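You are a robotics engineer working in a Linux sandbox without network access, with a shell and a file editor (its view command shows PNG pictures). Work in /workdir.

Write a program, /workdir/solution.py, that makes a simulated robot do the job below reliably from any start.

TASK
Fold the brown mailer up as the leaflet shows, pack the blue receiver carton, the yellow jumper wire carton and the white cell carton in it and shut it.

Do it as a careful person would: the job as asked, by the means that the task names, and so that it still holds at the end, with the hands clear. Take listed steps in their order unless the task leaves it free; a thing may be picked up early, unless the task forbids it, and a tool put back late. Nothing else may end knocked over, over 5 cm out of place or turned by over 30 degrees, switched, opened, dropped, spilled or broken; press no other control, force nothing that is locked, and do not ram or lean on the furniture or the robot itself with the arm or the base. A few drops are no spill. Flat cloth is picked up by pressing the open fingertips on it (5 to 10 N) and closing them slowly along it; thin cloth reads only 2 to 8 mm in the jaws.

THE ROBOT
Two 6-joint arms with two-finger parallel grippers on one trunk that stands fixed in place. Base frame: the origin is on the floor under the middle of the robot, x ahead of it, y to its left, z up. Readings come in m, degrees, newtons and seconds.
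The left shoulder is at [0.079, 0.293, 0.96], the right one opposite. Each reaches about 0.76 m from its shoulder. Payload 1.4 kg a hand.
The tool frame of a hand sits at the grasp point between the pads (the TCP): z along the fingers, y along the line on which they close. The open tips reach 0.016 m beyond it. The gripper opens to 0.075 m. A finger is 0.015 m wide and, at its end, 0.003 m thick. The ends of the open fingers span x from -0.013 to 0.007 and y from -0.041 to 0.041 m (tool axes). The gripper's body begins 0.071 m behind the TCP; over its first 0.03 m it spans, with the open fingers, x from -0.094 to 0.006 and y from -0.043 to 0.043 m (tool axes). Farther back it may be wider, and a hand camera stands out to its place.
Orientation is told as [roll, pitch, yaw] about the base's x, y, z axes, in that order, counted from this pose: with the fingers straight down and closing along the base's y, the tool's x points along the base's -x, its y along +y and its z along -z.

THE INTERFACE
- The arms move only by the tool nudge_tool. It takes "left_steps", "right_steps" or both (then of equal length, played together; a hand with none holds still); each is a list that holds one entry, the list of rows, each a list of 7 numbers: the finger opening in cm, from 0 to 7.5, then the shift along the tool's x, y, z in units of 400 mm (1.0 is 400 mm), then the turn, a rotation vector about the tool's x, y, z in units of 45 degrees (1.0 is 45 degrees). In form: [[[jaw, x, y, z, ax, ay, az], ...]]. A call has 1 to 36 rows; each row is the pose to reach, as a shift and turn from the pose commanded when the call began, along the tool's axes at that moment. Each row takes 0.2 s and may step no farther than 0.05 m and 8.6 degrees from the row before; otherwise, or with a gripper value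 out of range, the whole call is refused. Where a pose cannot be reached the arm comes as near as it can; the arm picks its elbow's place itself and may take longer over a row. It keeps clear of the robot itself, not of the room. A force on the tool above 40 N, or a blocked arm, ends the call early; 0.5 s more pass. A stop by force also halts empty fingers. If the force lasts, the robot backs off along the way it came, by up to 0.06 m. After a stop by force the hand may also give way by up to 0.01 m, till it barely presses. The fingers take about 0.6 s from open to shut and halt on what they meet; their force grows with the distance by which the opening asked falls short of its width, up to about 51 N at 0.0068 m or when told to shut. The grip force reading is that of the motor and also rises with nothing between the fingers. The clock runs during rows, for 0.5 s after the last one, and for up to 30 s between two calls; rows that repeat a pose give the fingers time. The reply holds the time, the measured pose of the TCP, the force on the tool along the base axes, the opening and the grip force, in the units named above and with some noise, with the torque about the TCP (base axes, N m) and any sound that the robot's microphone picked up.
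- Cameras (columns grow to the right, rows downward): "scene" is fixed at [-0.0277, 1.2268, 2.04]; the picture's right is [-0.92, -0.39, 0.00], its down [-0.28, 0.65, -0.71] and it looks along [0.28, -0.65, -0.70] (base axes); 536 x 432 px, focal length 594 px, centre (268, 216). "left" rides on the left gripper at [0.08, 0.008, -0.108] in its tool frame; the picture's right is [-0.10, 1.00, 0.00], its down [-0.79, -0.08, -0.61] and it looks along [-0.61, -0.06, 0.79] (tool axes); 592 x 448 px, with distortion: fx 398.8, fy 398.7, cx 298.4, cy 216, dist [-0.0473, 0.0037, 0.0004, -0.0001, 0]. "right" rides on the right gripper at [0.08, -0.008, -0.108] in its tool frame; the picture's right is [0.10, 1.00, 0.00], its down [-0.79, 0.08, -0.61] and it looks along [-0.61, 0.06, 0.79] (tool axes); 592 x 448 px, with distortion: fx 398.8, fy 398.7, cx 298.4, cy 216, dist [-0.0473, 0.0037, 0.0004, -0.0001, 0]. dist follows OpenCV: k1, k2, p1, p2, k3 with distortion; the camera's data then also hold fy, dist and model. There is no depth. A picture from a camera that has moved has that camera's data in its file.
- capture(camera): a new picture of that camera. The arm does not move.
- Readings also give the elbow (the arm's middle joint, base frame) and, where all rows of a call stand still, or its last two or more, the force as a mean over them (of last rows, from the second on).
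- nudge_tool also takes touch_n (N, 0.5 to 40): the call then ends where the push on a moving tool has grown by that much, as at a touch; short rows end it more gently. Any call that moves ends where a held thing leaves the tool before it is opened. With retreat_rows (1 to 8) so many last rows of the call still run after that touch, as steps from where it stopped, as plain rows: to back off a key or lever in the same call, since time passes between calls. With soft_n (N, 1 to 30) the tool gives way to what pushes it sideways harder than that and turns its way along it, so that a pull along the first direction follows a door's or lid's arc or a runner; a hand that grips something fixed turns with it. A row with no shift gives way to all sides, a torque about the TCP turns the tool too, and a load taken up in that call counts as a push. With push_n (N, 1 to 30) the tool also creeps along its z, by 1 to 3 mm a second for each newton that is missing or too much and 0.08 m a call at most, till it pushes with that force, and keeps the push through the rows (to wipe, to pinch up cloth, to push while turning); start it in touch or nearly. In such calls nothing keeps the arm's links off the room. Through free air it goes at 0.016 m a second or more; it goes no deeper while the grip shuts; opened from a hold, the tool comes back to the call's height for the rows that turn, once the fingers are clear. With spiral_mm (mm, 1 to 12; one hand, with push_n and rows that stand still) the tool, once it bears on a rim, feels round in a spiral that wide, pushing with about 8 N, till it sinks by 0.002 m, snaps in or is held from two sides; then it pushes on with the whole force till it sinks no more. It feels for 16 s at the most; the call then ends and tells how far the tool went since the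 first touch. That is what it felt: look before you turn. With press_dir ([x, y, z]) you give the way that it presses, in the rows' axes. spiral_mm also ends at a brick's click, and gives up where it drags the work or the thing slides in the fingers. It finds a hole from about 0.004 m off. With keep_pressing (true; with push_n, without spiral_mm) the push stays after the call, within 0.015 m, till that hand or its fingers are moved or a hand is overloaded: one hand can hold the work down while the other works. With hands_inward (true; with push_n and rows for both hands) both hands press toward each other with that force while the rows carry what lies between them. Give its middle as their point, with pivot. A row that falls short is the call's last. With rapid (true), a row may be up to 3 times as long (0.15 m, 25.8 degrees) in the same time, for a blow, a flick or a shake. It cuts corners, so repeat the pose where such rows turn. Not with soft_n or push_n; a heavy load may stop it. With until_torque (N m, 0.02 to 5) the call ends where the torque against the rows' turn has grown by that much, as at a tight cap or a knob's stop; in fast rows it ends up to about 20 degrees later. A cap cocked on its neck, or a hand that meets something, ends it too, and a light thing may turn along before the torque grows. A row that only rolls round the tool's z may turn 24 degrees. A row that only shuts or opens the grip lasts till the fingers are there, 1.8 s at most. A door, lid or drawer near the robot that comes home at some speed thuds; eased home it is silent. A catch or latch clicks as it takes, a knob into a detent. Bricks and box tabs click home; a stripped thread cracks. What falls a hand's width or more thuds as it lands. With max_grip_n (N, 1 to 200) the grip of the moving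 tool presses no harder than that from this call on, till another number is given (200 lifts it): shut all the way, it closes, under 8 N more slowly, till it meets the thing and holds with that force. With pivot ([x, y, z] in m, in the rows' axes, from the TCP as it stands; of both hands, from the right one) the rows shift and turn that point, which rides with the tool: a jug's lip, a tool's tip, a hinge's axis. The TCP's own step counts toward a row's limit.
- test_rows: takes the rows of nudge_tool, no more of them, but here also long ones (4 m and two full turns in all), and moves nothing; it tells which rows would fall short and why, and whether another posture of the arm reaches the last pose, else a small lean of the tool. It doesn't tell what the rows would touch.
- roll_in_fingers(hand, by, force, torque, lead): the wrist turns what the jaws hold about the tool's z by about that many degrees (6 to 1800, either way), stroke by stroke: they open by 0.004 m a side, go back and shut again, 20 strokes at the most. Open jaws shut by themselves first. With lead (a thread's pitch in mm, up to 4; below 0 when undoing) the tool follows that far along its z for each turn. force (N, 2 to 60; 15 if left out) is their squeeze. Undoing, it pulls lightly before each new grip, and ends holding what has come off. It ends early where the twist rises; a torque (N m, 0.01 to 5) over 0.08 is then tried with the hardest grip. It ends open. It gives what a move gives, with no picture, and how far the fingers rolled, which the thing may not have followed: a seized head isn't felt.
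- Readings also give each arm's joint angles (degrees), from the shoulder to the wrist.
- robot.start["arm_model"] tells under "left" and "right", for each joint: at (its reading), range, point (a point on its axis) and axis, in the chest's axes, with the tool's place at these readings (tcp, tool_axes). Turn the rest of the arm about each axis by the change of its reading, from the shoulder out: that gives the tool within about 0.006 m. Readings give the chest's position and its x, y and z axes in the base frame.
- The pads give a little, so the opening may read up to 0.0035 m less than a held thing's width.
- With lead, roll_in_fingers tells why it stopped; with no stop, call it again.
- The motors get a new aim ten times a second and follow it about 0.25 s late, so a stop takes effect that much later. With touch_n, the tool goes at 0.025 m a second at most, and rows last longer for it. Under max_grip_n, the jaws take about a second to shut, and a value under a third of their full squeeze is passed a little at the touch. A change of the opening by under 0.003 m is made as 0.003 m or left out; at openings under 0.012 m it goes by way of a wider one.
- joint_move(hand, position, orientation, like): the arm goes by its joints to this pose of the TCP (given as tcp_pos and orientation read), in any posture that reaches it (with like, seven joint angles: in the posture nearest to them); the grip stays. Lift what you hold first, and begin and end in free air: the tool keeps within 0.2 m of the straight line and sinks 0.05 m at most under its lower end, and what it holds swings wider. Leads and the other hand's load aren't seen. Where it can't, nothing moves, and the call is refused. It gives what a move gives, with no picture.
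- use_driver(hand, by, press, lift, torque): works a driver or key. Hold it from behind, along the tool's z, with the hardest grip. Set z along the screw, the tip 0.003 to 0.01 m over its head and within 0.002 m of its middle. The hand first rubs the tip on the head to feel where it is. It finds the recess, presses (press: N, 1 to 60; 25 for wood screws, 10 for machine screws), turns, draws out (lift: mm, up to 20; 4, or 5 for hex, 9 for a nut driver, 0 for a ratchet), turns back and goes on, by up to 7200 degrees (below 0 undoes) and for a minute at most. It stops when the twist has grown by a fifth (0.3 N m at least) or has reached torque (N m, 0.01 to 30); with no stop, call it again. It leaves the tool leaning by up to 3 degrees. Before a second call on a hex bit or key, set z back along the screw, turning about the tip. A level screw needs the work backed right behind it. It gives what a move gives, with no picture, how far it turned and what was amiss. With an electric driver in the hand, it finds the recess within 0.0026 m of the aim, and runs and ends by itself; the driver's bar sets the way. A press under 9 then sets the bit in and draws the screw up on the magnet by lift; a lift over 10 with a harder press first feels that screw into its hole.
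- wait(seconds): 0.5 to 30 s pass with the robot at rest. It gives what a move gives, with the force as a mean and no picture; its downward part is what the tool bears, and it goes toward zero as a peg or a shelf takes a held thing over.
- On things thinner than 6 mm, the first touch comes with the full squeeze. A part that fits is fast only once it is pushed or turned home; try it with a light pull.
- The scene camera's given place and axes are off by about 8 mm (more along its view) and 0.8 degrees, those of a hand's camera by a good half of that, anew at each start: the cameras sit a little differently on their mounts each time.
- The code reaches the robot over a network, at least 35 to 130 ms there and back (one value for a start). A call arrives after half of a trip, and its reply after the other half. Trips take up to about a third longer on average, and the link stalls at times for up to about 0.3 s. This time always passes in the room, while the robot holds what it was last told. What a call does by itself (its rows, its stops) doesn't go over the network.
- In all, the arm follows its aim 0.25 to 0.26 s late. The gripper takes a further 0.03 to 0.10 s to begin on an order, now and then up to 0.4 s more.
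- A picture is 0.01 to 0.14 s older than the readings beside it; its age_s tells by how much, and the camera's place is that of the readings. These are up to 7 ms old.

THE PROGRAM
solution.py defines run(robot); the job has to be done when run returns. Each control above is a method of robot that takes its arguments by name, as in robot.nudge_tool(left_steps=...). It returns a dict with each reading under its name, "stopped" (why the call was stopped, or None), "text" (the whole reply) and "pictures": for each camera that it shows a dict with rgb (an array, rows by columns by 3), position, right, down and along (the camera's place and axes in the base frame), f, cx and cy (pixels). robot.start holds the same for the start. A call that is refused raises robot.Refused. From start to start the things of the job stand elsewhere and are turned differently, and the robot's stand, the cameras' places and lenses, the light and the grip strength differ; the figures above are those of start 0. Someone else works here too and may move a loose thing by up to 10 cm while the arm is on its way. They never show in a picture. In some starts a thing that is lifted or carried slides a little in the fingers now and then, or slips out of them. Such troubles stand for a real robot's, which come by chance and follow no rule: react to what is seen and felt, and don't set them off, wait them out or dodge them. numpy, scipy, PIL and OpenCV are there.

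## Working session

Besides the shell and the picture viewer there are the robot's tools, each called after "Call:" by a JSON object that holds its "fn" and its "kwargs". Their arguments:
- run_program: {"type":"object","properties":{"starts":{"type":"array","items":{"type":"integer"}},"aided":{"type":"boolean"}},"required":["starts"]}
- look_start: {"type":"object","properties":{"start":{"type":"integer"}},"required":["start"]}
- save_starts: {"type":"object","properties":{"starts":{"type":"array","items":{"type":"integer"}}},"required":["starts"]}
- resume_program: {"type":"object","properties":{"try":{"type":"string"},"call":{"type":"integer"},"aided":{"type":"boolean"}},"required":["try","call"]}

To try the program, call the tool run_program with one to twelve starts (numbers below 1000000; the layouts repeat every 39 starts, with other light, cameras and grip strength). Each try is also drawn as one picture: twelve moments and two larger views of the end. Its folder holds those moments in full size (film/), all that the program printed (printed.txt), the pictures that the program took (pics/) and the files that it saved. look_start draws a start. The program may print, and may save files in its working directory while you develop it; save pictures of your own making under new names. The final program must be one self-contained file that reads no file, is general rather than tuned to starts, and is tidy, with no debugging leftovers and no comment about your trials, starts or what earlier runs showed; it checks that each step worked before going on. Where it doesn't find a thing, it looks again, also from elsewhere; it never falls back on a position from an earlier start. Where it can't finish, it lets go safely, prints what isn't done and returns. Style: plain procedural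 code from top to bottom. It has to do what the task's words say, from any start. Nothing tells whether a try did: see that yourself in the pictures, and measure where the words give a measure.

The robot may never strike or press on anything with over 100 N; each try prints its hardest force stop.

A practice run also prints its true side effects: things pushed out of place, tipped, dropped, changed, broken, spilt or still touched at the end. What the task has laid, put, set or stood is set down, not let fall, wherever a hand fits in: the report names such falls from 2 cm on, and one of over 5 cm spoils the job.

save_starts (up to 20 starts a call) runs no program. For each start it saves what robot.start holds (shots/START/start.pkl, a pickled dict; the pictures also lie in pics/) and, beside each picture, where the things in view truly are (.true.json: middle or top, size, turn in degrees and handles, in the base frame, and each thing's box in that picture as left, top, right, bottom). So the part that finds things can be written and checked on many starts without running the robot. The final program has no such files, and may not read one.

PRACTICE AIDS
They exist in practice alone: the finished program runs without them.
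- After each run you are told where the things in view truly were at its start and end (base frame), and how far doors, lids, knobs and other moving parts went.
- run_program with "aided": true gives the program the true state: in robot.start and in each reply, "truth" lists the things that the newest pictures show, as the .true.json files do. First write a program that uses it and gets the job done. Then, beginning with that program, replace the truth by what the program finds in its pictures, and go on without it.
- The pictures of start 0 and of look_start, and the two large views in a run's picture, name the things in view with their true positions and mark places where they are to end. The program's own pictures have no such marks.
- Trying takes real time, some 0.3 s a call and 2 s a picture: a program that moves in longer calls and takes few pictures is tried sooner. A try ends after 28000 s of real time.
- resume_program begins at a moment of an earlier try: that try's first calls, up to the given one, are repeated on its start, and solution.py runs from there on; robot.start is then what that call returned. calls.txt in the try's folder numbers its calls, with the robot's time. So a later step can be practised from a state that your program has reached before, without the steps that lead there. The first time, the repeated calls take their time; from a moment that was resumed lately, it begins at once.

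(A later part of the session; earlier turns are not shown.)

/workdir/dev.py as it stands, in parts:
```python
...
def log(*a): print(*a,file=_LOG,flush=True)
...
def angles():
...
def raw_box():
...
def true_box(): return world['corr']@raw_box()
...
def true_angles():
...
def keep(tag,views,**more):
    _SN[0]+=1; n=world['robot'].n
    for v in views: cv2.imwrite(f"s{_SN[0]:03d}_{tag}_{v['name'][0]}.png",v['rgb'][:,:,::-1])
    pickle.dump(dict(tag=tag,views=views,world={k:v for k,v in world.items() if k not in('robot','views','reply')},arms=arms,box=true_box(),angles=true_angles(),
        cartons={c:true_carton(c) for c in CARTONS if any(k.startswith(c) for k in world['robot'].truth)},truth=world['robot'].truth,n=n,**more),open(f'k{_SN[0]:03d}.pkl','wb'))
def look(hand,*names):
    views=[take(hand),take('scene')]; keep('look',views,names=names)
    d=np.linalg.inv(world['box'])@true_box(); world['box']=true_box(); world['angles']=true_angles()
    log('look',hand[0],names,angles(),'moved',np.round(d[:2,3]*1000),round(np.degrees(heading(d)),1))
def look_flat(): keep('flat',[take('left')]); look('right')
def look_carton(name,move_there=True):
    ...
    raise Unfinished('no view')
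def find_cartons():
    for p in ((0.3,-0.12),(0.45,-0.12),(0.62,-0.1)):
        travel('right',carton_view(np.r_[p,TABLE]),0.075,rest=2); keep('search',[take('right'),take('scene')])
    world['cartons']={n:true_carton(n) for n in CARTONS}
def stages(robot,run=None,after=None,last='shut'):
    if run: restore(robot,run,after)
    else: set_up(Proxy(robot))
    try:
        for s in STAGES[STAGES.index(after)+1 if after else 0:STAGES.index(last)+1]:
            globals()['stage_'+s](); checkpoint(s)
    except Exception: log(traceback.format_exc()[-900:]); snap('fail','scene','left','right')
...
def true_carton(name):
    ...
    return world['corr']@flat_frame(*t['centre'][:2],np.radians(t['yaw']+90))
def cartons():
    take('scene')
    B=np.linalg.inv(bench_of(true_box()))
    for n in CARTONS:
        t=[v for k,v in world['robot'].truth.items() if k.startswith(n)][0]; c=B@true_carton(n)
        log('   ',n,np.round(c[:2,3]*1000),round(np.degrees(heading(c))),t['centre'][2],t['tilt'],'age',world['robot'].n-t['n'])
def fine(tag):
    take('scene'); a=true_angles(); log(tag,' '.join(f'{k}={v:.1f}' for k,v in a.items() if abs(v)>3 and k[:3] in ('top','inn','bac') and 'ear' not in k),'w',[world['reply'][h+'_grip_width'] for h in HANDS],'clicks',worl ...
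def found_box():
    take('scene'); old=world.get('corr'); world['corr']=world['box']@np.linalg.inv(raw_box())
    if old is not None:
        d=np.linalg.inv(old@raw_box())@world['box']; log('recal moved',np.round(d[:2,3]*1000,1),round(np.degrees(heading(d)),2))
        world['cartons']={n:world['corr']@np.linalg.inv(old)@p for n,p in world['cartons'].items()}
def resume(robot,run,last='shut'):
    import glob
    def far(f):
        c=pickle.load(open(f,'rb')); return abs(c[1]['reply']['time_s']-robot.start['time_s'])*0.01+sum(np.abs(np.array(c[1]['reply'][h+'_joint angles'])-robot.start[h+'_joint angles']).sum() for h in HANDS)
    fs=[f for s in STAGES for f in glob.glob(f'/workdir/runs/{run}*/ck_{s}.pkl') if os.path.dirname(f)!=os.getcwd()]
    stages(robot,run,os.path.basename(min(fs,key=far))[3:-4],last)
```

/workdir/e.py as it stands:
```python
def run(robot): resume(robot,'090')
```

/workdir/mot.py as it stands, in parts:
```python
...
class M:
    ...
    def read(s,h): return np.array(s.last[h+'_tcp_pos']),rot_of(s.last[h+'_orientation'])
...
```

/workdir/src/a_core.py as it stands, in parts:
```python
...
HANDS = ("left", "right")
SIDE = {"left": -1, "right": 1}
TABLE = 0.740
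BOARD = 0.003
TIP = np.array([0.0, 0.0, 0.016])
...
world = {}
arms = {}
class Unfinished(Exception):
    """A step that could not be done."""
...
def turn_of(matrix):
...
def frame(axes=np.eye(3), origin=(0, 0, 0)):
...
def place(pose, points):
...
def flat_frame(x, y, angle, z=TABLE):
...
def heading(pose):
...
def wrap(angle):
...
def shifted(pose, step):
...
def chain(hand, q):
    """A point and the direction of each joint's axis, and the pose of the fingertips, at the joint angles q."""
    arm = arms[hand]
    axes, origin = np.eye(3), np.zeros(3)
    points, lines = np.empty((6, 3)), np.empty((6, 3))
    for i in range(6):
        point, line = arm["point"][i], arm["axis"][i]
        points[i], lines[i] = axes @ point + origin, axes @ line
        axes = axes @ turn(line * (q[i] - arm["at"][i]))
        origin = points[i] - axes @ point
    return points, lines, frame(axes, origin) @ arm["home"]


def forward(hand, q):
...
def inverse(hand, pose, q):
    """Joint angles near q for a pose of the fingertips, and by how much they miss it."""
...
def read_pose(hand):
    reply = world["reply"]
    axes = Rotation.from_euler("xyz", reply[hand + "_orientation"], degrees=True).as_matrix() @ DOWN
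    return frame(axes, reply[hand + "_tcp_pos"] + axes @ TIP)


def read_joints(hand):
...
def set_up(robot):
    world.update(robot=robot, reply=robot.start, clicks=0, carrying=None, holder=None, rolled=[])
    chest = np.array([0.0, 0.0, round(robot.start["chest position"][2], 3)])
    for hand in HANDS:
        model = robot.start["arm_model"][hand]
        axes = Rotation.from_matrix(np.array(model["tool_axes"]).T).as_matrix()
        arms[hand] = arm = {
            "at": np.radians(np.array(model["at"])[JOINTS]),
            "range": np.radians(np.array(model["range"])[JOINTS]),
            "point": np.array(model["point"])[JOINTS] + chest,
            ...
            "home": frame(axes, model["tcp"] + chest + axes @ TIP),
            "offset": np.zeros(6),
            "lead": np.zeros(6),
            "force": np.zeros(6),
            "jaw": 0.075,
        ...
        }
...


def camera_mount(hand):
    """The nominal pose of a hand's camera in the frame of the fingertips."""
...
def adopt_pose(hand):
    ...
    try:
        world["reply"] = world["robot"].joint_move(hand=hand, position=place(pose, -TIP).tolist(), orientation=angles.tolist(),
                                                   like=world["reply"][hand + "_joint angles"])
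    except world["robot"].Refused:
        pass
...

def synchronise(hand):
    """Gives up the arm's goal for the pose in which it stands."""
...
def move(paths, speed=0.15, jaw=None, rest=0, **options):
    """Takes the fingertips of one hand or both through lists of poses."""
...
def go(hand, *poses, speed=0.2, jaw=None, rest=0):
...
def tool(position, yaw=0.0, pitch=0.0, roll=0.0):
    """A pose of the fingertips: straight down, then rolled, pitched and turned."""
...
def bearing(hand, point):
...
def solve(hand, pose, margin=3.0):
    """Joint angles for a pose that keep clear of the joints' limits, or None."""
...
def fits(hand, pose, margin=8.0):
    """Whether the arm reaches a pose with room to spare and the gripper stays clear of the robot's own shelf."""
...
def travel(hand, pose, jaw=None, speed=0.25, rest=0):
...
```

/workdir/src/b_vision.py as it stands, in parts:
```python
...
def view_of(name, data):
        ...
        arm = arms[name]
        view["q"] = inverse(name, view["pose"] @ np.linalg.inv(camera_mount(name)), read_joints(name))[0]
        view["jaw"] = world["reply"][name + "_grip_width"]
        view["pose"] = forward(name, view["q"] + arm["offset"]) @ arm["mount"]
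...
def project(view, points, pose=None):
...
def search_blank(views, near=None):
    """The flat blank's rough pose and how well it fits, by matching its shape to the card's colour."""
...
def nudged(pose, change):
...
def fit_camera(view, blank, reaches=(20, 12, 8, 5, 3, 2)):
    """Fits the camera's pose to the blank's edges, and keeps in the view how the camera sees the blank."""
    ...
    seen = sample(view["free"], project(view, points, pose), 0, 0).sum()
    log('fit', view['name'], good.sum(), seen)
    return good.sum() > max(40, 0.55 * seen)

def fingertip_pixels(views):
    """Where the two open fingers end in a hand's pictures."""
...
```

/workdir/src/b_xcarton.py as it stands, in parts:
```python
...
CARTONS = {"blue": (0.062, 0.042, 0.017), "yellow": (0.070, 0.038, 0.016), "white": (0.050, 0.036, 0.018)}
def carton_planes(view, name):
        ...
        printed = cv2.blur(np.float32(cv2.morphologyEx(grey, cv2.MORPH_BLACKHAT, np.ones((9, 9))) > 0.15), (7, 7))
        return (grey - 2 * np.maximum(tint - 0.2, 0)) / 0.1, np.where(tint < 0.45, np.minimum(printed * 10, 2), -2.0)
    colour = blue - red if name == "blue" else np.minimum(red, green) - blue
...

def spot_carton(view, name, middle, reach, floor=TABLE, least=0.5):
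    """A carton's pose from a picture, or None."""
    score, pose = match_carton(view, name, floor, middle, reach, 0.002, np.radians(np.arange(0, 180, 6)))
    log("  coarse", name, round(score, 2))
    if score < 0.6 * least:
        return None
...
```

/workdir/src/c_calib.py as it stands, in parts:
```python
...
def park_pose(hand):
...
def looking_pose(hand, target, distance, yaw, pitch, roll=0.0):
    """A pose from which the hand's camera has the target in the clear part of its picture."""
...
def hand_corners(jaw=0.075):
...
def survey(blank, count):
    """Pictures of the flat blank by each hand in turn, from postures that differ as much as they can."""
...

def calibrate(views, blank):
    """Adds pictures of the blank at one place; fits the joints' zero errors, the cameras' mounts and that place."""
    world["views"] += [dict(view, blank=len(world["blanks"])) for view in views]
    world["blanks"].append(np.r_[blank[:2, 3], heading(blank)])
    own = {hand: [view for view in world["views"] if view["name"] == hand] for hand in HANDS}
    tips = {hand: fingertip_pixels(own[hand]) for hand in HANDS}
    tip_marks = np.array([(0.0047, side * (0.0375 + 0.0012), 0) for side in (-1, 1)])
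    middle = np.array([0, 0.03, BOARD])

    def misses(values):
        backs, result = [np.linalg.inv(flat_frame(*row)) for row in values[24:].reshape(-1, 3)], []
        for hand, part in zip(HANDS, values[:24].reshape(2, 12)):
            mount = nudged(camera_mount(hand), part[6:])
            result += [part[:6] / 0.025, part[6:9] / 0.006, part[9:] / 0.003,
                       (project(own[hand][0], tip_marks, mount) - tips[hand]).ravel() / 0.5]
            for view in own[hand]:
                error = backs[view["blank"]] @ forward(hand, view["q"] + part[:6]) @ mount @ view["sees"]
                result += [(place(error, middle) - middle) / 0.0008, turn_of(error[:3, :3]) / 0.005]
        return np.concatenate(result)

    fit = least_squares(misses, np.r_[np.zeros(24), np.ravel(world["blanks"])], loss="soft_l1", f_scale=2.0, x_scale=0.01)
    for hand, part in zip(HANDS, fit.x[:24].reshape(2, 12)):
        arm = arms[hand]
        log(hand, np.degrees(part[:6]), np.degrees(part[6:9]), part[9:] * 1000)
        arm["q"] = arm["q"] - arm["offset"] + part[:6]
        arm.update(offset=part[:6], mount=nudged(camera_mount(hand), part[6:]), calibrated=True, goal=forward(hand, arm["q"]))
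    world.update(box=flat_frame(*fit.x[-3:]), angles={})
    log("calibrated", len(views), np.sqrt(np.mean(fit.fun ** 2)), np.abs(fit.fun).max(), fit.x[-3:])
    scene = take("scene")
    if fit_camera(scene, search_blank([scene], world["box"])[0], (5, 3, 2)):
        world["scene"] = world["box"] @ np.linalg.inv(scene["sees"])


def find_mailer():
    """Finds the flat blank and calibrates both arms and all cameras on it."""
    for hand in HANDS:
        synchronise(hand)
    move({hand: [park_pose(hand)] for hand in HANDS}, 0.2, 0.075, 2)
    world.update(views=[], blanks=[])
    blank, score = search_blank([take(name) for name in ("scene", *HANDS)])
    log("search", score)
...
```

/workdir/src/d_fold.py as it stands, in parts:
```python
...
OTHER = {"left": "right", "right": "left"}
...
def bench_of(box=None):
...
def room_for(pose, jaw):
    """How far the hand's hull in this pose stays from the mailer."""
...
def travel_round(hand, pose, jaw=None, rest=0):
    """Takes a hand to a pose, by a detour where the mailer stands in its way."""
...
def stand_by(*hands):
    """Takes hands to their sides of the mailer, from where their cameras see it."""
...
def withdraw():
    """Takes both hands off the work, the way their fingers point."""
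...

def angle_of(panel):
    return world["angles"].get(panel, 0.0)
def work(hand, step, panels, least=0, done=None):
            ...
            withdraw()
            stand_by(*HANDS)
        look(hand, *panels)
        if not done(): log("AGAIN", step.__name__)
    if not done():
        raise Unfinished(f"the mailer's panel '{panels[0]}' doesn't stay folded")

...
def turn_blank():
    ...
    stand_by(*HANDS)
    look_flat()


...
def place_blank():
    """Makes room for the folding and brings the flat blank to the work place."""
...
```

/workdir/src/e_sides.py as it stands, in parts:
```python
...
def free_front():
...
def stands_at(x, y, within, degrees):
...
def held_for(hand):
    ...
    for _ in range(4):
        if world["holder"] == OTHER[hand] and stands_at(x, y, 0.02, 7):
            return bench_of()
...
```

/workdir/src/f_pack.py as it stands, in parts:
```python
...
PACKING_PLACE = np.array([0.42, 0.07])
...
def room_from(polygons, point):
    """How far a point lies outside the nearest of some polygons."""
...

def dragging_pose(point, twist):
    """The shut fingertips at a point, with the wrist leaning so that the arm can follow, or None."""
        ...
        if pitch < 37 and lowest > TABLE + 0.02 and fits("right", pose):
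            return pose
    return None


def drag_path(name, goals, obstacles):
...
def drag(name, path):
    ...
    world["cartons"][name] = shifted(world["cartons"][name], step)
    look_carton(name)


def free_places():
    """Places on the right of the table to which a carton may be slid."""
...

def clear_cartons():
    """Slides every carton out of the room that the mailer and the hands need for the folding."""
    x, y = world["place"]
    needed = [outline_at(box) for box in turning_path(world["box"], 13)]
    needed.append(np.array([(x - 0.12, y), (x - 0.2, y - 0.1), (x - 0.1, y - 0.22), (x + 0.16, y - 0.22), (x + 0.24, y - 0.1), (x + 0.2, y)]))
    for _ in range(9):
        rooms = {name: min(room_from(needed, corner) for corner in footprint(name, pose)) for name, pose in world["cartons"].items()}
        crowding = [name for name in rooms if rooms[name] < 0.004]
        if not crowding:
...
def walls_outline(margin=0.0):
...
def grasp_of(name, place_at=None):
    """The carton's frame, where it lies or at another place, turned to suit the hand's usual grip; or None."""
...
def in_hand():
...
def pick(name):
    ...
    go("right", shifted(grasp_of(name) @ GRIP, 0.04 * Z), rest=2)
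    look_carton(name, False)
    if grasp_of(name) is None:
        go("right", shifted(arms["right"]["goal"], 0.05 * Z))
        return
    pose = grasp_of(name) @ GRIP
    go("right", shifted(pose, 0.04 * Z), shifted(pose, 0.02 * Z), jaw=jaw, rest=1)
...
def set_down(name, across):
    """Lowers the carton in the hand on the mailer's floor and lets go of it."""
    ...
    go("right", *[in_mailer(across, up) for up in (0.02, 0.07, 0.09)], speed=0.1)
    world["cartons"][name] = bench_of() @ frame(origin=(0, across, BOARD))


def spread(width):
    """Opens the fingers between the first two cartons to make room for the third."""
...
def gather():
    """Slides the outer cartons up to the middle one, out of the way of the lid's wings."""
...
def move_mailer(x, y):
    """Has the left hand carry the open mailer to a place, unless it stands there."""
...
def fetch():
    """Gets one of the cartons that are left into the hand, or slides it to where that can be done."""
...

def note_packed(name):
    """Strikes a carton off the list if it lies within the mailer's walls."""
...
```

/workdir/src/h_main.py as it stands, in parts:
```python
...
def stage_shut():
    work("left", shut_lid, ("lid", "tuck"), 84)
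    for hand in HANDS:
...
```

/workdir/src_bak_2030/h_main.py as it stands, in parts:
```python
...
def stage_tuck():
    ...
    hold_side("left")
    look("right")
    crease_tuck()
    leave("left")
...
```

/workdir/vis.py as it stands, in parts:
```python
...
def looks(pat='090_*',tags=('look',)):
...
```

```bash
cd /workdir && cp -r src src_bak_2200 && python3 - <<'EOF'
def edit(p,*pairs):
    s=open(p).read()
    for a,b in pairs:
        if isinstance(a,tuple): a=s[s.index(a[0]):s.index(a[1]) if a[1] else None]
        assert s.count(a)==1,(p,a,s.count(a)); s=s.replace(a,b)
    open(p,'w').write(s)
open('ed.py','w').write('''def edit(p,*pairs):
    s=open(p).read()
    for a,b in pairs:
        if isinstance(a,tuple): a=s[s.index(a[0]):s.index(a[1],s.index(a[0])+1) if a[1] else None]
        assert s.count(a)==1,(p,a,s.count(a)); s=s.replace(a,b)
    open(p,'w').write(s)
''')
edit('src/a_core.py',
 ("    axes, origin = np.eye(3), np.zeros(3)\n","    axes, origin = np.eye(3), arm[\"shift\"]\n"),
 ('return frame(axes, reply[hand + "_tcp_pos"] + axes @ TIP)','return frame(axes, reply[hand + "_tcp_pos"] + axes @ TIP + arms[hand]["shift"])'),
 ('            "offset": np.zeros(6),\n','            "offset": np.zeros(6),\n            "shift": np.zeros(3),\n'),
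 (("    try:\n        world[\"reply\"] = world[\"robot\"].joint_move","    return pose\n\n\ndef synchronise"),
  '''    position = place(pose, -TIP) - arms[hand]["shift"]
    with suppress(world["robot"].Refused):
        world["reply"] = world["robot"].joint_move(hand=hand, position=position.tolist(), orientation=angles.tolist(),
                                                   like=world["reply"][hand + "_joint angles"])
'''),
 ("clicks=0, carrying=None, holder=None, rolled=[])","clicks=0, carrying=None, holder=None, rolled=[], cartons={}, packed=[],\n                 angles={}, views=[], blanks=[])"))
edit('src/b_vision.py',
 ('''        view["q"] = inverse(name, view["pose"] @ np.linalg.inv(camera_mount(name)), read_joints(name))[0]
''','''        read = shifted(view["pose"], arm["shift"]) @ np.linalg.inv(camera_mount(name))
        view["q"] = inverse(name, read, read_joints(name))[0]
'''),("    log('fit', view['name'], good.sum(), seen)\n",""))
edit('src/b_xcarton.py',("np.minimum(printed * 10, 2), -2.0)","np.clip(printed * 10, 0.25, 2), -2.0)"),("least=0.5)","least=0.55)"),('    log("  coarse", name, round(score, 2))\n',''))
edit('src/c_calib.py',(("def calibrate(views",None),'''def calibrate(views, blank):
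    """Adds pictures of the blank at one place and fits that place, the joints' zero errors, the arms' stands and the
    cameras' mounts. An arm's stand is taken to make up for the zero errors under its shoulder. Tells whether all agrees."""
    def misses(values):
        backs, result = [np.linalg.inv(flat_frame(*row)) for row in values[30:].reshape(-1, 3)], []
        for hand, part in zip(HANDS, values[:30].reshape(2, 15)):
            mount, shift = nudged(camera_mount(hand), part[6:12]), part[12:] - arms[hand]["shift"]
            left_over = place(forward(hand, usual[hand] + part[:6]) - forward(hand, usual[hand]), -TIP) + part[12:]
            result += [part[:6] / (0.013, 0.013, 0.015, 0.035, 0.035, 0.035), part[6:9] / 0.006, part[9:12] / 0.003,
                       left_over / 0.0015, (project(own[hand][0], tip_marks, mount) - tips[hand]).ravel() / 0.5]
            for view in own[hand]:
                error = backs[view["blank"]] @ shifted(forward(hand, view["q"] + part[:6]), shift) @ mount @ view["sees"]
                result += [(place(error, middle) - middle) / 0.001, turn_of(error[:3, :3]) / 0.006]
        return np.concatenate(result)

    if min(sum(view["name"] == hand for view in views) for hand in HANDS) < 2:
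        return False
    views = world["views"] + [dict(view, blank=len(world["blanks"])) for view in views]
    blanks = world["blanks"] + [np.r_[blank[:2, 3], heading(blank)]]
    own = {hand: [view for view in views if view["name"] == hand] for hand in HANDS}
    usual = {hand: solve(hand, tool((0.34, -0.32 * SIDE[hand], 0.81))) for hand in HANDS}
    tips = {hand: fingertip_pixels(own[hand]) for hand in HANDS}
    tip_marks = np.array([(0.0047, side * (0.0375 + 0.0012), 0) for side in (-1, 1)])
    middle = np.array([0, 0.03, BOARD])
    fit = least_squares(misses, np.r_[np.zeros(30), np.ravel(blanks)], loss="soft_l1", f_scale=2.0, x_scale=0.01)
    log("calibrated", len(views), np.sqrt(np.mean(fit.fun ** 2)), np.abs(fit.fun).max(), fit.x[-3:])
    if np.abs(fit.fun).max() > 9:
        return False
    for hand, part in zip(HANDS, fit.x[:30].reshape(2, 15)):
        arm = arms[hand]
        log(hand, np.degrees(part[:6]), np.degrees(part[6:9]), part[9:] * 1000)
        arm.update(q=arm["q"] - arm["offset"] + part[:6], sent=shifted(arm["sent"], part[12:] - arm["shift"]))
        arm.update(offset=part[:6], mount=nudged(camera_mount(hand), part[6:12]), shift=part[12:], calibrated=True)
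        arm["goal"] = forward(hand, arm["q"])
    world.update(box=flat_frame(*fit.x[-3:]), views=views, blanks=blanks)
    scene = take("scene")
    if fit_camera(scene, search_blank([scene], world["box"])[0], (5, 3, 2)):
        world["scene"] = world["box"] @ np.linalg.inv(scene["sees"])
    found_box()
    return True


def find_mailer():
    """Finds the flat blank and calibrates both arms and all cameras on it."""
    for hand in HANDS:
        synchronise(hand)
    for ahead in (None, 0.4, 0.52, 0.32):
        move({hand: [park_pose(hand)] for hand in HANDS}, 0.2, 0.075, 2)
        views = [take(name) for name in ("scene", *HANDS)]
        for hand in HANDS if ahead else ():
            target = np.array([ahead, 0.1 - 0.06 * SIDE[hand], TABLE])
            travel(hand, looking_pose(hand, target, 0.36, bearing(hand, target), -5), rest=2)
            views.append(take(hand))
            travel(hand, park_pose(hand))
        blank, score = search_blank(views)
        log("search", score)
        if score > 0.25 and calibrate(survey(blank, 5), blank):
            return
    raise Unfinished("the flat mailer isn't found")


def calibrate_again():
    for hand in HANDS:
        travel(hand, park_pose(hand))
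    return calibrate(survey(world["box"], 4), world["box"])
'''))
edit('src/d_fold.py',
 ("def angle_of(panel):",'''def look(hand, *panels):
    """Finds the mailer anew, and the angles of these panels; where a hand doesn't see it, the other one looks."""
    if locate(hand, panels):
        return
    free_front()
    for looker in (OTHER[hand], hand):
        travel_round(OTHER[looker], park_pose(OTHER[looker]))
        stand_by(looker)
        if locate(looker, panels):
            return stand_by(*HANDS)
    raise Unfinished("the mailer is lost from sight")


def angle_of(panel):'''),
 ("    stand_by(*HANDS)\n    look_flat()\n\n\n","    stand_by(*HANDS)\n    look(\"right\")\n\n\n"),
 ("            look_flat()\n","            look(\"right\")\n"))
edit('src/e_sides.py',('''        if world["holder"] == OTHER[hand] and stands_at(x, y, 0.02, 7):''','''        gripping = world["holder"] == OTHER[hand] and world["reply"][OTHER[hand] + "_grip_width"] > 0.0008
        if gripping and stands_at(x, y, 0.02, 7):'''))
edit('src/f_pack.py',
 ("def dragging_pose(",'''def viewing_pose(point):
    """A pose from which the right hand's camera looks down at a point of the table, or None."""
    for pitch in (10, 0, -10, 20, -20, -30):
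        for yaw in (0, 30, -30, 60):
            pose = looking_pose("right", np.r_[point, TABLE], 0.3, bearing("right", point) + yaw, pitch)
            corners = place(pose, hand_corners())
            if (corners[:, 2].min() > TABLE + 0.06 and corners[:, 0].max() < 0.62 + 0.5 * max(0, -point[1])
                    and fits("right", pose) and room_for(pose, 0.075) > 0.02):
                return pose
    return None


def find_cartons(*names):
    """Looks for cartons where they were last, then over the table from place to place."""
    missing, last = list(names), [world["cartons"][name][:2, 3] for name in names if name in world["cartons"]]
    places = [np.array((x, y)) for y in (-0.12, -0.22, 0.0, 0.12, 0.24) for x in (0.33, 0.5, 0.66, 0.23)]
    for point in last + sorted(places, key=lambda point: np.linalg.norm(point - last[0]) if last else 0):
        pose = viewing_pose(point)
        if pose is None:
            continue
        travel_round("right", pose, 0.075, rest=2)
        view = take("right")
        for name in list(missing):
            found = spot_carton(view, name, point, 0.17)
            if found is not None:
                world["cartons"][name] = found
                missing.remove(name)
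        if not missing:
            return
    raise Unfinished(f"the {missing[0]} carton isn't found")


def dragging_pose('''),
 ("    look_carton(name)\n\n\ndef free_places","    find_cartons(name)\n\n\ndef free_places"),
 ('''    look_carton(name, False)
    if grasp_of(name) is None:
        go("right", shifted(arms["right"]["goal"], 0.05 * Z))
        return
''','''    found = spot_carton(take("right"), name, world["cartons"][name][:2, 3], 0.02, least=0.5)
    if found is not None:
        world["cartons"][name] = found
    if found is None or grasp_of(name) is None:
        go("right", shifted(arms["right"]["goal"], 0.05 * Z))
        return find_cartons(name)
'''),
 ('''    world["cartons"][name] = bench_of() @ frame(origin=(0, across, BOARD))
''',''),
 (("def note_packed(",None),'''def account_for(name):
    """Strikes a carton off the list if it is seen in the mailer, or else finds it on the table."""
    for ahead, pitch in ((-0.075, -10), (-0.05, -25)):
        travel_round("right", bench_of() @ tool((ahead, 0, 0.2), 0, pitch), 0.075, rest=2)
        view = take("right")
        for floor in TABLE + BOARD + np.array([0, 0.01, 0.018]):
            found = spot_carton(view, name, world["box"][:2, 3], 0.075, floor, 0.45)
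            if found is not None and room_from([walls_outline()], found[:2, 3]) < -0.012:
                del world["cartons"][name]
                return world["packed"].append(name)
    find_cartons(name)


def pack():
    """Lays two cartons side by side on the mailer's floor, pushes them apart and lays the third between them."""
    spread_out, unsure = False, None
    for _ in range(16):
        try:
            if unsure:
                account_for(unsure); cartons()
                unsure = None
            if not world["cartons"]:
                gather(); cartons()
                return travel_round("right", park_pose("right"), 0.075)
            if not world["carrying"]:
                move_mailer(*PACKING_PLACE)
                if len(world["cartons"]) == 1 and not spread_out:
                    spread(CARTONS[next(iter(world["cartons"]))][1] + 0.010)
                    spread_out = True
                fetch()
            if world["carrying"]:
                unsure = world["carrying"]
                set_down(unsure, (0.028, -0.028, 0.0)[len(world["packed"])])
        except Hindered as trouble:
            log("HINDERED pack", trouble)
            unsure = None if in_hand() else world["carrying"] or unsure
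            world["carrying"] = world["carrying"] if in_hand() else None
            withdraw()
            stand_by("left")
            look("left")
    raise Unfinished("not packed: " + ", ".join(f"the {name} carton" for name in world["cartons"]))
'''))
edit('src/h_main.py',("    find_cartons()\n","    find_cartons(*CARTONS)\n"),
 ('''    clear_cartons()
    place_blank()
    calibrate_again()
''','''    clear_cartons()
    for _ in range(3):
        place_blank()
        if calibrate_again():
            break
        stand_by(*HANDS)
        look("right")
'''),("    look_flat()\n",""),('("lid", "tuck"), 84)','("lid", "tuck"), 88)'))
edit('dev.py',(("def look(hand","def stages"),'''AIDED=lambda: 'corr' in world and bool(world['robot'].truth)
_take=take; LAST={}
def take(name):
    LAST[name]=_take(name); return LAST[name]
_locate=locate
def locate(hand,names):
    prior=dict(box=world['box'],angles=dict(world['angles'])); ok=_locate(hand,names); now=dict(box=world['box'],angles=world['angles'])
    for v in LAST.values(): v.pop('planes',None)
    world.update(prior); keep('look',[LAST[hand],LAST['scene']],names=names,est=now); world.update(now)
    T=true_angles() if AIDED() else {}; s=''
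    if AIDED(): s=f"err {np.round((world['box']-true_box())[:2,3]*1000,1)} {np.degrees(wrap(heading(world['box'])-heading(true_box()))):.1f}"
    log('look',hand[0],'' if ok else 'NOT FOUND',' '.join(f"{n}={angle_of(n):.0f}/{T.get(n,np.nan):.0f}" for n in names),s,'moved',np.round((world['box']-prior['box'])[:2,3]*1000))
    return ok
_spot=spot_carton
def spot_carton(view,name,middle,reach,floor=TABLE,least=0.55):
    p=_spot(view,name,middle,reach,floor,least)
    if not view.get('kept'): view['kept']=1; keep('carton',[view],name=name)
    if p is not None:
        s=''
        if AIDED() and any(k.startswith(name) for k in world['robot'].truth): T=true_carton(name); s=f"err {np.round((p-T)[:2,3]*1000,1)} {(np.degrees(heading(p)-heading(T))+90)%180-90:.1f}"
        log('carton',name,np.round(p[:3,3],3),s)
    return p
'''),
 ("arms=arms,box=true_box(),angles=true_angles(),\n        cartons={c:true_carton(c) for c in CARTONS if any(","arms=arms,box=true_box() if AIDED() else None,angles=true_angles(),\n        cartons={c:true_carton(c) for c in CARTONS if AIDED() and any("),
 ("def cartons():\n    take('scene')\n","def cartons():\n    if not AIDED(): return\n    take('scene')\n"),
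 ("    for n in CARTONS:\n        t=[v","    for n in world['packed']:\n        t=[v"),
 (("def found_box():","def resume"),'''def found_box():
    if 'brown mailer' not in world['robot'].truth: return
    world['corr']=world['box']@np.linalg.inv(raw_box()); log('absolute',np.round((world['box']-raw_box())[:2,3]*1000,1),round(np.degrees(heading(world['corr'])),2))
'''),
 ("def fine(tag):\n    take('scene');","def fine(tag):\n    "))
EOF
echo "def run(robot): stages(robot)" > e.py; python3 build.py && python3 -c "import solution" && cat dry.py | head -60
```

```text
# kinematic dry run: margins of commanded poses per stage/function
exec(open('off.py').read())
import inspect,sys
exec(open('dev.py').read().replace("_LOG=open('log.txt','a')","_LOG=open('/tmp/dry.log','w')"))
move=_move
REC={}
class Fake:
    Refused=RuntimeError; n=0; truth={}
    def wait(s,**k): pass
def setreply():
    r=world['reply']=dict(world['reply'])
    for h in HANDS:
        q=arms[h]['q']-arms[h]['offset']; P=forward(h,q); r[h+'_tcp_pos']=place(P,-TIP); r[h+'_orientation']=Rotation.from_matrix(P[:3,:3]@DOWN).as_euler('xyz',degrees=True)
        a=np.zeros(7); a[JOINTS]=np.degrees(q); r[h+'_joint angles']=a; r[h+'_grip_width']=CARTONS[world['carrying']][1] if h=='right' and world['carrying'] else max(arms[h]['jaw'],0.0025)
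    r['stopped']=None; r['text']=''
CQ={}
def play(aims,**o):
    names=[f.function for f in inspect.stack()][1:]
    names=[n for n in names if n not in('send','move','go','travel','swing','steer','settle','pinch','<module>','dry','<listcomp>','travel_round','work')][::-1]
    key='/'.join(names[:1]+names[1:][-2:]).replace('stage_','')
    R=REC.setdefault(key,{'J':(99,''),'x':(9,''),'A':(9,''),'z':(99,'')})
    n=min(36,len(next(iter(aims.values()))))
    for k in range(n):
        for h,rows in aims.items():
            pose,jaw=rows[k]; q,miss=inverse(h,pose,CQ.get(h,arms[h]['q'])); CQ[h]=q; arms[h]['sent'],arms[h]['jaw']=pose,jaw
            m=np.degrees(np.minimum(q-arms[h]['range'][:,0],arms[h]['range'][:,1]-q)); R['J']=min(R['J'],(round(m.min()),h[0]+'J%d'%(m.argmin()+1)))
            P=place(pose,np.vstack([GRIPPER_BODY,GRIPPER_CAMERA])); 
            d=np.hypot(np.maximum(P[:,0]-0.155,0),np.maximum(P[:,2]-0.87,0))+np.minimum(np.maximum(P[:,0]-0.155,P[:,2]-0.87),0); R['x']=min(R['x'],(round(d.min(),3),h[0]))
        if k%3==0 or k==n-1:
            c=clearance(*[v for h in HANDS for v in (CQ.get(h,arms[h]['q']),arms[h]['jaw'])]); R['A']=min(R['A'],(round(c[0],3),c[1]+'/'+c[2]))
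    if 'latch' in names: world['clicks']+=1
    setreply(); return ''
def adopt_pose(h): return forward(h,read_joints(h))
def mark(*a): pass
def fine(*a): pass
def checkpoint(*a): pass
def keep(*a,**k): pass
def cartons(): pass
def take(n): pass
def look(*a,**k): pass
def look_carton(*a,**k): pass
def look_flat(): pass
def calibrate_again(): pass
def dry(stages_,x=0.43,lim=(10,0.03,0.04),prep=None):
    begin(2); world['robot']=Fake(); REC.clear(); CQ.clear()
    world.update(box=flat_frame(x,0.13,0),place=np.array([x,0.13]),angles={},rolled=[],near=0.2,far=0.7,right=-0.15)
    world['cartons']={n:flat_frame(a,-0.14,0.3) for n,a in zip(CARTONS,(0.36,0.45,0.54))}
    for h in HANDS: travel(h,park_pose(h))
    if prep: prep()
    REC.clear()
    for s in stages_: globals()['stage_'+s]()
    for k,R in REC.items():
        t=[f"{a}={R[a][0]} {R[a][1]}" for a,l in zip('JxA',lim) if R[a][0]<l]
        if t: print(k,' | '.join(t))
_pinch=pinch
def pinch(h,p,f=200):
    _pinch(h,p,f)
    return 0.0025 if inspect.stack()[1].function!='pick' else CARTONS[inspect.stack()[1].frame.f_locals['name']][1]
if __name__=='__main__': dry(STAGES[2:],float(sys.argv[1]))
```

```bash
cd /workdir && ls && wc -l src/*.py && cat e.py && cat build.py && cat dev.py && cat lg.sh
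```

```text
__pycache__
build.py
cal.pkl
cal1.py
cal2.py
cal3.py
cal4.py
cal5.py
cal6.py
crop.py
dev.py
dry.py
e.py
ed.py
fit0.pkl
fit0.py
fit1.py
fitcol.py
fitcol2.py
geo.py
gview.py
kin.py
l.sh
last.sh
lg.sh
lib0.py
log.txt
mont.py
mot.py
o1.py
o10.pkl
o10.py
o11.py
o12.py
o2.py
o3.py
o4.py
o5.pkl
o5.py
o6.py
o7.pkl
o7.py
o8.py
o9.py
off.py
pics
roll.py
rows.pkl
runs
shape.py
shots
solution.py
src
src_bak_2030
src_bak_2200
src_old
start0
summ.py
tops.py
truth.py
v
vis.py
vis0.py
  362 src/a_core.py
   43 src/b_0model.py
  203 src/b_vision.py
  189 src/b_wtrack.py
   56 src/b_xcarton.py
  106 src/c_calib.py
  332 src/d_fold.py
  242 src/e_sides.py
  286 src/f_pack.py
  131 src/g_lid.py
   67 src/h_main.py
 2017 total
def run(robot): stages(robot)
import sys,glob
def lib(): return '\n\n'.join(open(f).read() for f in sorted(glob.glob('/workdir/src/*.py')))
if __name__=='__main__':
    files=sys.argv[1:] or ['shape.py','dev.py','e.py']
    open('/workdir/solution.py','w').write(lib()+''.join('\n\n'+open('/workdir/'+f).read() for f in files))
# ---- development helpers (not part of the final program)
import pickle,os,sys,time as _time,traceback
np.set_printoptions(precision=4,suppress=True,linewidth=200)
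_LOG=open('log.txt','a')
def log(*a): print(*a,file=_LOG,flush=True)
class Proxy:
    def __init__(s,robot,n=0): s.r=robot;s.n=n;s.start=robot.start;s.Refused=robot.Refused;s.truth={}
    def __getattr__(s,name):
        f=getattr(s.r,name)
        def call(**k):
            s.n+=1; r=f(**k)
            for t in r.get('truth') or []: s.truth[t['name']]=dict(t,n=s.n)
            x=[l for l in r['text'].split('\n') if not l.startswith(('stops so far','time_s','left_','right_','chest','taken','left joints allow','right joints allow'))]
            if (x or r.get('stopped')) and name!='test_rows': log('  !',s.n,r.get('stopped') or '',' / '.join(x)[:300])
            return r
        return call
def checkpoint(name):
    n=world['robot'].n
    pickle.dump((n,dict({k:v for k,v in world.items() if k!='robot'},_truth=world['robot'].truth),arms),open(f'ck_{name}.pkl','wb')); log('CK',name,n)
def restore(robot,run,name):
    import glob
    runs=run if isinstance(run,(list,tuple)) else [run]
    cands=[pickle.load(open(f,'rb')) for r in runs for f in glob.glob(f'/workdir/runs/{r if isinstance(r,str) else "%03d"%r}*/ck_{name}.pkl') if os.path.dirname(f)!=os.getcwd()]
    def far(c): return abs(c[1]['reply']['time_s']-robot.start['time_s'])*0.01+sum(np.abs(np.array(c[1]['reply'][h+'_joint angles'])-robot.start[h+'_joint angles']).sum() for h in HANDS)
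    n,w,a=min(cands,key=far); log('restored',n,round(far((n,w,a)),2))
    world.update(w);arms.update(a);world['robot']=Proxy(robot,n);world['robot'].truth=world.pop('_truth',{});[world.setdefault(k,v) for k,v in dict(carrying=None,holder=None,rolled=[]).items()]
    for v in arms.values(): v['force']=np.r_[v['force'],np.zeros(6-len(v['force']))]
_SN=[0]
def snap(tag,*cams):
    out=[]
    for c in cams or ('scene',):
        v=take(c);_SN[0]+=1;out.append(v)
        cv2.imwrite(f's{_SN[0]:03d}_{tag}_{c[0]}.png',v['rgb'][:,:,::-1])
    log(tag,angles()); return out
def angles():
    T=world['robot'].truth; n=world['robot'].n
    s=' '.join(''.join(w[0] for w in k.split()[2:])+('d' if k.endswith('lid') else '')+('g' if k.endswith('wing') else '')+'=%.0f'%t['now'] for k,t in sorted(T.items()) if 'now' in t and t['n']>n-4 and abs(t['now'])>0.6)
    m=T.get('brown mailer')
    return s+(f" | {m['centre']} {m['yaw']} t{m['tilt']}" if m else '')
def where(hand,B=None):
    p=true_pose(hand); g=arms[hand]['goal']
    if B is not None: p=np.linalg.inv(B)@p; g=np.linalg.inv(B)@g
    return f"{hand[0]} at {np.round(p[:3,3]*1000,1)} goal {np.round(g[:3,3]*1000,1)} dq {np.round(np.degrees(inverse(hand,arms[hand]['sent'],arms[hand]['q'])[0]-read_joints(hand)),1)} F {world['reply'][hand+'_contact_force']}"
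def test(paths):
    to_tcp=frame(origin=-TIP);steps={}
    for hand,poses in paths.items():
        back=np.linalg.inv(arms[hand]['sent']@to_tcp);rows=[]
        for pose in poses:
            q=inverse(hand,pose,arms[hand]['q'])[0]; step=back@forward(hand,q-arms[hand]['offset'])@to_tcp
            rows.append(np.r_[100*arms[hand]['jaw'],step[:3,3]/0.4,turn_of(step[:3,:3])/np.radians(45)].tolist())
        steps[hand+'_steps']=[rows]
    return world['robot'].test_rows(**steps)['text']
def low(hand,pose,jaw): return (place(pose,grippts(hand,jaw))[:,2].min()-TABLE)*1000
_move=move
def move(paths,speed=0.15,jaw=None,rest=0,**o):
    for hand,poses in paths.items():
        j=jaw.get(hand) if isinstance(jaw,dict) else jaw; j=arms[hand]['jaw'] if j is None else j
        for k,p in enumerate(poses):
            p=p[0] if isinstance(p,tuple) else p
            z=low(hand,p,max(j,arms[hand]['jaw']) if k==0 else j)
            if z<-2.5: log(f'  ?? {hand} stop {k} is {z:.0f} mm under the table')
    _move(paths,speed,jaw,rest,**o)
    c=clearance(read_joints('left')+arms['left']['offset'],arms['left']['jaw'],read_joints('right')+arms['right']['offset'],arms['right']['jaw'])
    d=clearance(*[v for h in HANDS for v in (inverse(h,arms[h]['sent'],arms[h]['q'])[0],arms[h]['jaw'])])
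    if c[0]<0.015 or d[0]<0.025: log(f'  ?? arms {c[0]*1000:.0f} mm apart {c[1]} {c[2]}; commanded {d[0]*1000:.0f} {d[1]} {d[2]}')
def mark(tag,hand=None,cams=None):
    if hand: log('   ',where(hand,bench_of()))
    snap(tag,*(cams or ('scene',)))
def raw_box():
    T=world['robot'].truth; m=T['brown mailer']; yaw=np.radians(m['yaw']); P=[(0,0)];Q=[m['centre'][:2]]
    for k,p in (('front wall',(0,-0.054)),('back wall',(0,0.054)),('left outer wall',(-0.0909,0)),('right outer wall',(0.0909,0))):
        t=T.get('brown mailer '+k)
        if t and t['n']==m['n']: P.append(p);Q.append(t['pivot'][:2])
    P=np.array(P);Q=np.array(Q)
    f=least_squares(lambda v:np.r_[((P@turn(Z*v[2])[:2,:2].T+v[:2])-Q).ravel()/0.0003,(v[2]-yaw)/0.005],np.r_[Q[0],yaw]).x
    return flat_frame(*f)
def true_box(): return world['corr']@raw_box()
NAMES={'front':'front wall','back':'back wall','lid':'lid','tuck':'tuck flap'}
for _s,_w in (('+','right'),('-','left')):
    NAMES.update({'front ear'+_s:_w+' front ear','back ear'+_s:_w+' back ear','wing'+_s:_w+' lid wing','outer'+_s:_w+' outer wall','top'+_s:_w+' wall top','inner'+_s:_w+' inner wall'})
def true_angles():
    T=world['robot'].truth; return {k:T['brown mailer '+v]['now'] for k,v in NAMES.items() if 'brown mailer '+v in T}
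def keep(tag,views,**more):
    _SN[0]+=1; n=world['robot'].n
    for v in views: cv2.imwrite(f"s{_SN[0]:03d}_{tag}_{v['name'][0]}.png",v['rgb'][:,:,::-1])
    pickle.dump(dict(tag=tag,views=views,world={k:v for k,v in world.items() if k not in('robot','views','reply')},arms=arms,box=true_box() if AIDED() else None,angles=true_angles(),
        cartons={c:true_carton(c) for c in CARTONS if AIDED() and any(k.startswith(c) for k in world['robot'].truth)},truth=world['robot'].truth,n=n,**more),open(f'k{_SN[0]:03d}.pkl','wb'))
AIDED=lambda: 'corr' in world and bool(world['robot'].truth)
_take=take; LAST={}
def take(name):
    LAST[name]=_take(name); return LAST[name]
_locate=locate
def locate(hand,names):
    prior=dict(box=world['box'],angles=dict(world['angles'])); ok=_locate(hand,names); now=dict(box=world['box'],angles=world['angles'])
    for v in LAST.values(): v.pop('planes',None)
    world.update(prior); keep('look',[LAST[hand],LAST['scene']],names=names,est=now); world.update(now)
    T=true_angles() if AIDED() else {}; s=''
    if AIDED(): s=f"err {np.round((world['box']-true_box())[:2,3]*1000,1)} {np.degrees(wrap(heading(world['box'])-heading(true_box()))):.1f}"
    log('look',hand[0],'' if ok else 'NOT FOUND',' '.join(f"{n}={angle_of(n):.0f}/{T.get(n,np.nan):.0f}" for n in names),s,'moved',np.round((world['box']-prior['box'])[:2,3]*1000))
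    return ok
_spot=spot_carton
def spot_carton(view,name,middle,reach,floor=TABLE,least=0.55):
    p=_spot(view,name,middle,reach,floor,least)
    if not view.get('kept'): view['kept']=1; keep('carton',[view],name=name)
    if p is not None:
        s=''
        if AIDED() and any(k.startswith(name) for k in world['robot'].truth): T=true_carton(name); s=f"err {np.round((p-T)[:2,3]*1000,1)} {(np.degrees(heading(p)-heading(T))+90)%180-90:.1f}"
        log('carton',name,np.round(p[:3,3],3),s)
    return p
def stages(robot,run=None,after=None,last='shut'):
    if run: restore(robot,run,after)
    else: set_up(Proxy(robot))
    try:
        for s in STAGES[STAGES.index(after)+1 if after else 0:STAGES.index(last)+1]:
            globals()['stage_'+s](); checkpoint(s)
    except Exception: log(traceback.format_exc()[-900:]); snap('fail','scene','left','right')
def guarded(f):
    def run(robot):
        try: f(robot)
        except Exception: log(traceback.format_exc()[-600:]); snap('fail','scene','left','right')
    return run
TRACE=[0]
def trace(hand,force,lag):
    if not TRACE[0]: return
    take('scene'); take(hand); a=true_angles(); B=np.linalg.inv(bench_of()); log(' '.join(f'{k}={a[k]:.0f}' for k in TRACE[0]),f'    f={force:.1f} lag={lag*1000:.1f}',np.round((B@true_pose(hand))[:3,3]*1000),np.round((B@arms[hand]['goal'])[:3,3]*1000))
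def true_carton(name):
    t=[v for k,v in world['robot'].truth.items() if k.startswith(name)][0]
    return world['corr']@flat_frame(*t['centre'][:2],np.radians(t['yaw']+90))
def cartons():
    if not AIDED(): return
    take('scene')
    B=np.linalg.inv(bench_of(true_box()))
    for n in world['packed']:
        t=[v for k,v in world['robot'].truth.items() if k.startswith(n)][0]; c=B@true_carton(n)
        log('   ',n,np.round(c[:2,3]*1000),round(np.degrees(heading(c))),t['centre'][2],t['tilt'],'age',world['robot'].n-t['n'])
def fine(tag):
     a=true_angles(); log(tag,' '.join(f'{k}={v:.1f}' for k,v in a.items() if abs(v)>3 and k[:3] in ('top','inn','bac') and 'ear' not in k),'w',[world['reply'][h+'_grip_width'] for h in HANDS],'clicks',world['clicks'])
def found_box():
    if 'brown mailer' not in world['robot'].truth: return
    world['corr']=world['box']@np.linalg.inv(raw_box()); log('absolute',np.round((world['box']-raw_box())[:2,3]*1000,1),round(np.degrees(heading(world['corr'])),2))
def resume(robot,run,last='shut'):
    import glob
    def far(f):
        c=pickle.load(open(f,'rb')); return abs(c[1]['reply']['time_s']-robot.start['time_s'])*0.01+sum(np.abs(np.array(c[1]['reply'][h+'_joint angles'])-robot.start[h+'_joint angles']).sum() for h in HANDS)
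    fs=[f for s in STAGES for f in glob.glob(f'/workdir/runs/{run}*/ck_{s}.pkl') if os.path.dirname(f)!=os.getcwd()]
    stages(robot,run,os.path.basename(min(fs,key=far))[3:-4],last)
#!/bin/bash
# lg.sh [run prefix] : compact logs of all tries of a run (default: newest)
r=${1:-$(ls /workdir/runs | tail -1 | cut -c1-3)}
for d in /workdir/runs/${r}*; do echo "== $(basename $d)"
sed -E 's/ +/ /g; /^ [lr] at/d; s/ rbe=(89|90)//; s/ rfe=(89|90)//; s/ lbe=(89|90)//; s/ lfe=(89|90)//; s/ row=90//; s/ low=90//; s/; the commanded pose.*//; /^ File|^ [a-z_]+\(|^ raise|^Trace|^$|^way/d' $d/log.txt | grep -Ev "${V:-^XXX}" | grep -E "${G:-.}" | cut -c1-${W:-170} | tail -${N:-200}; tail -5 $d/printed.txt; done
```

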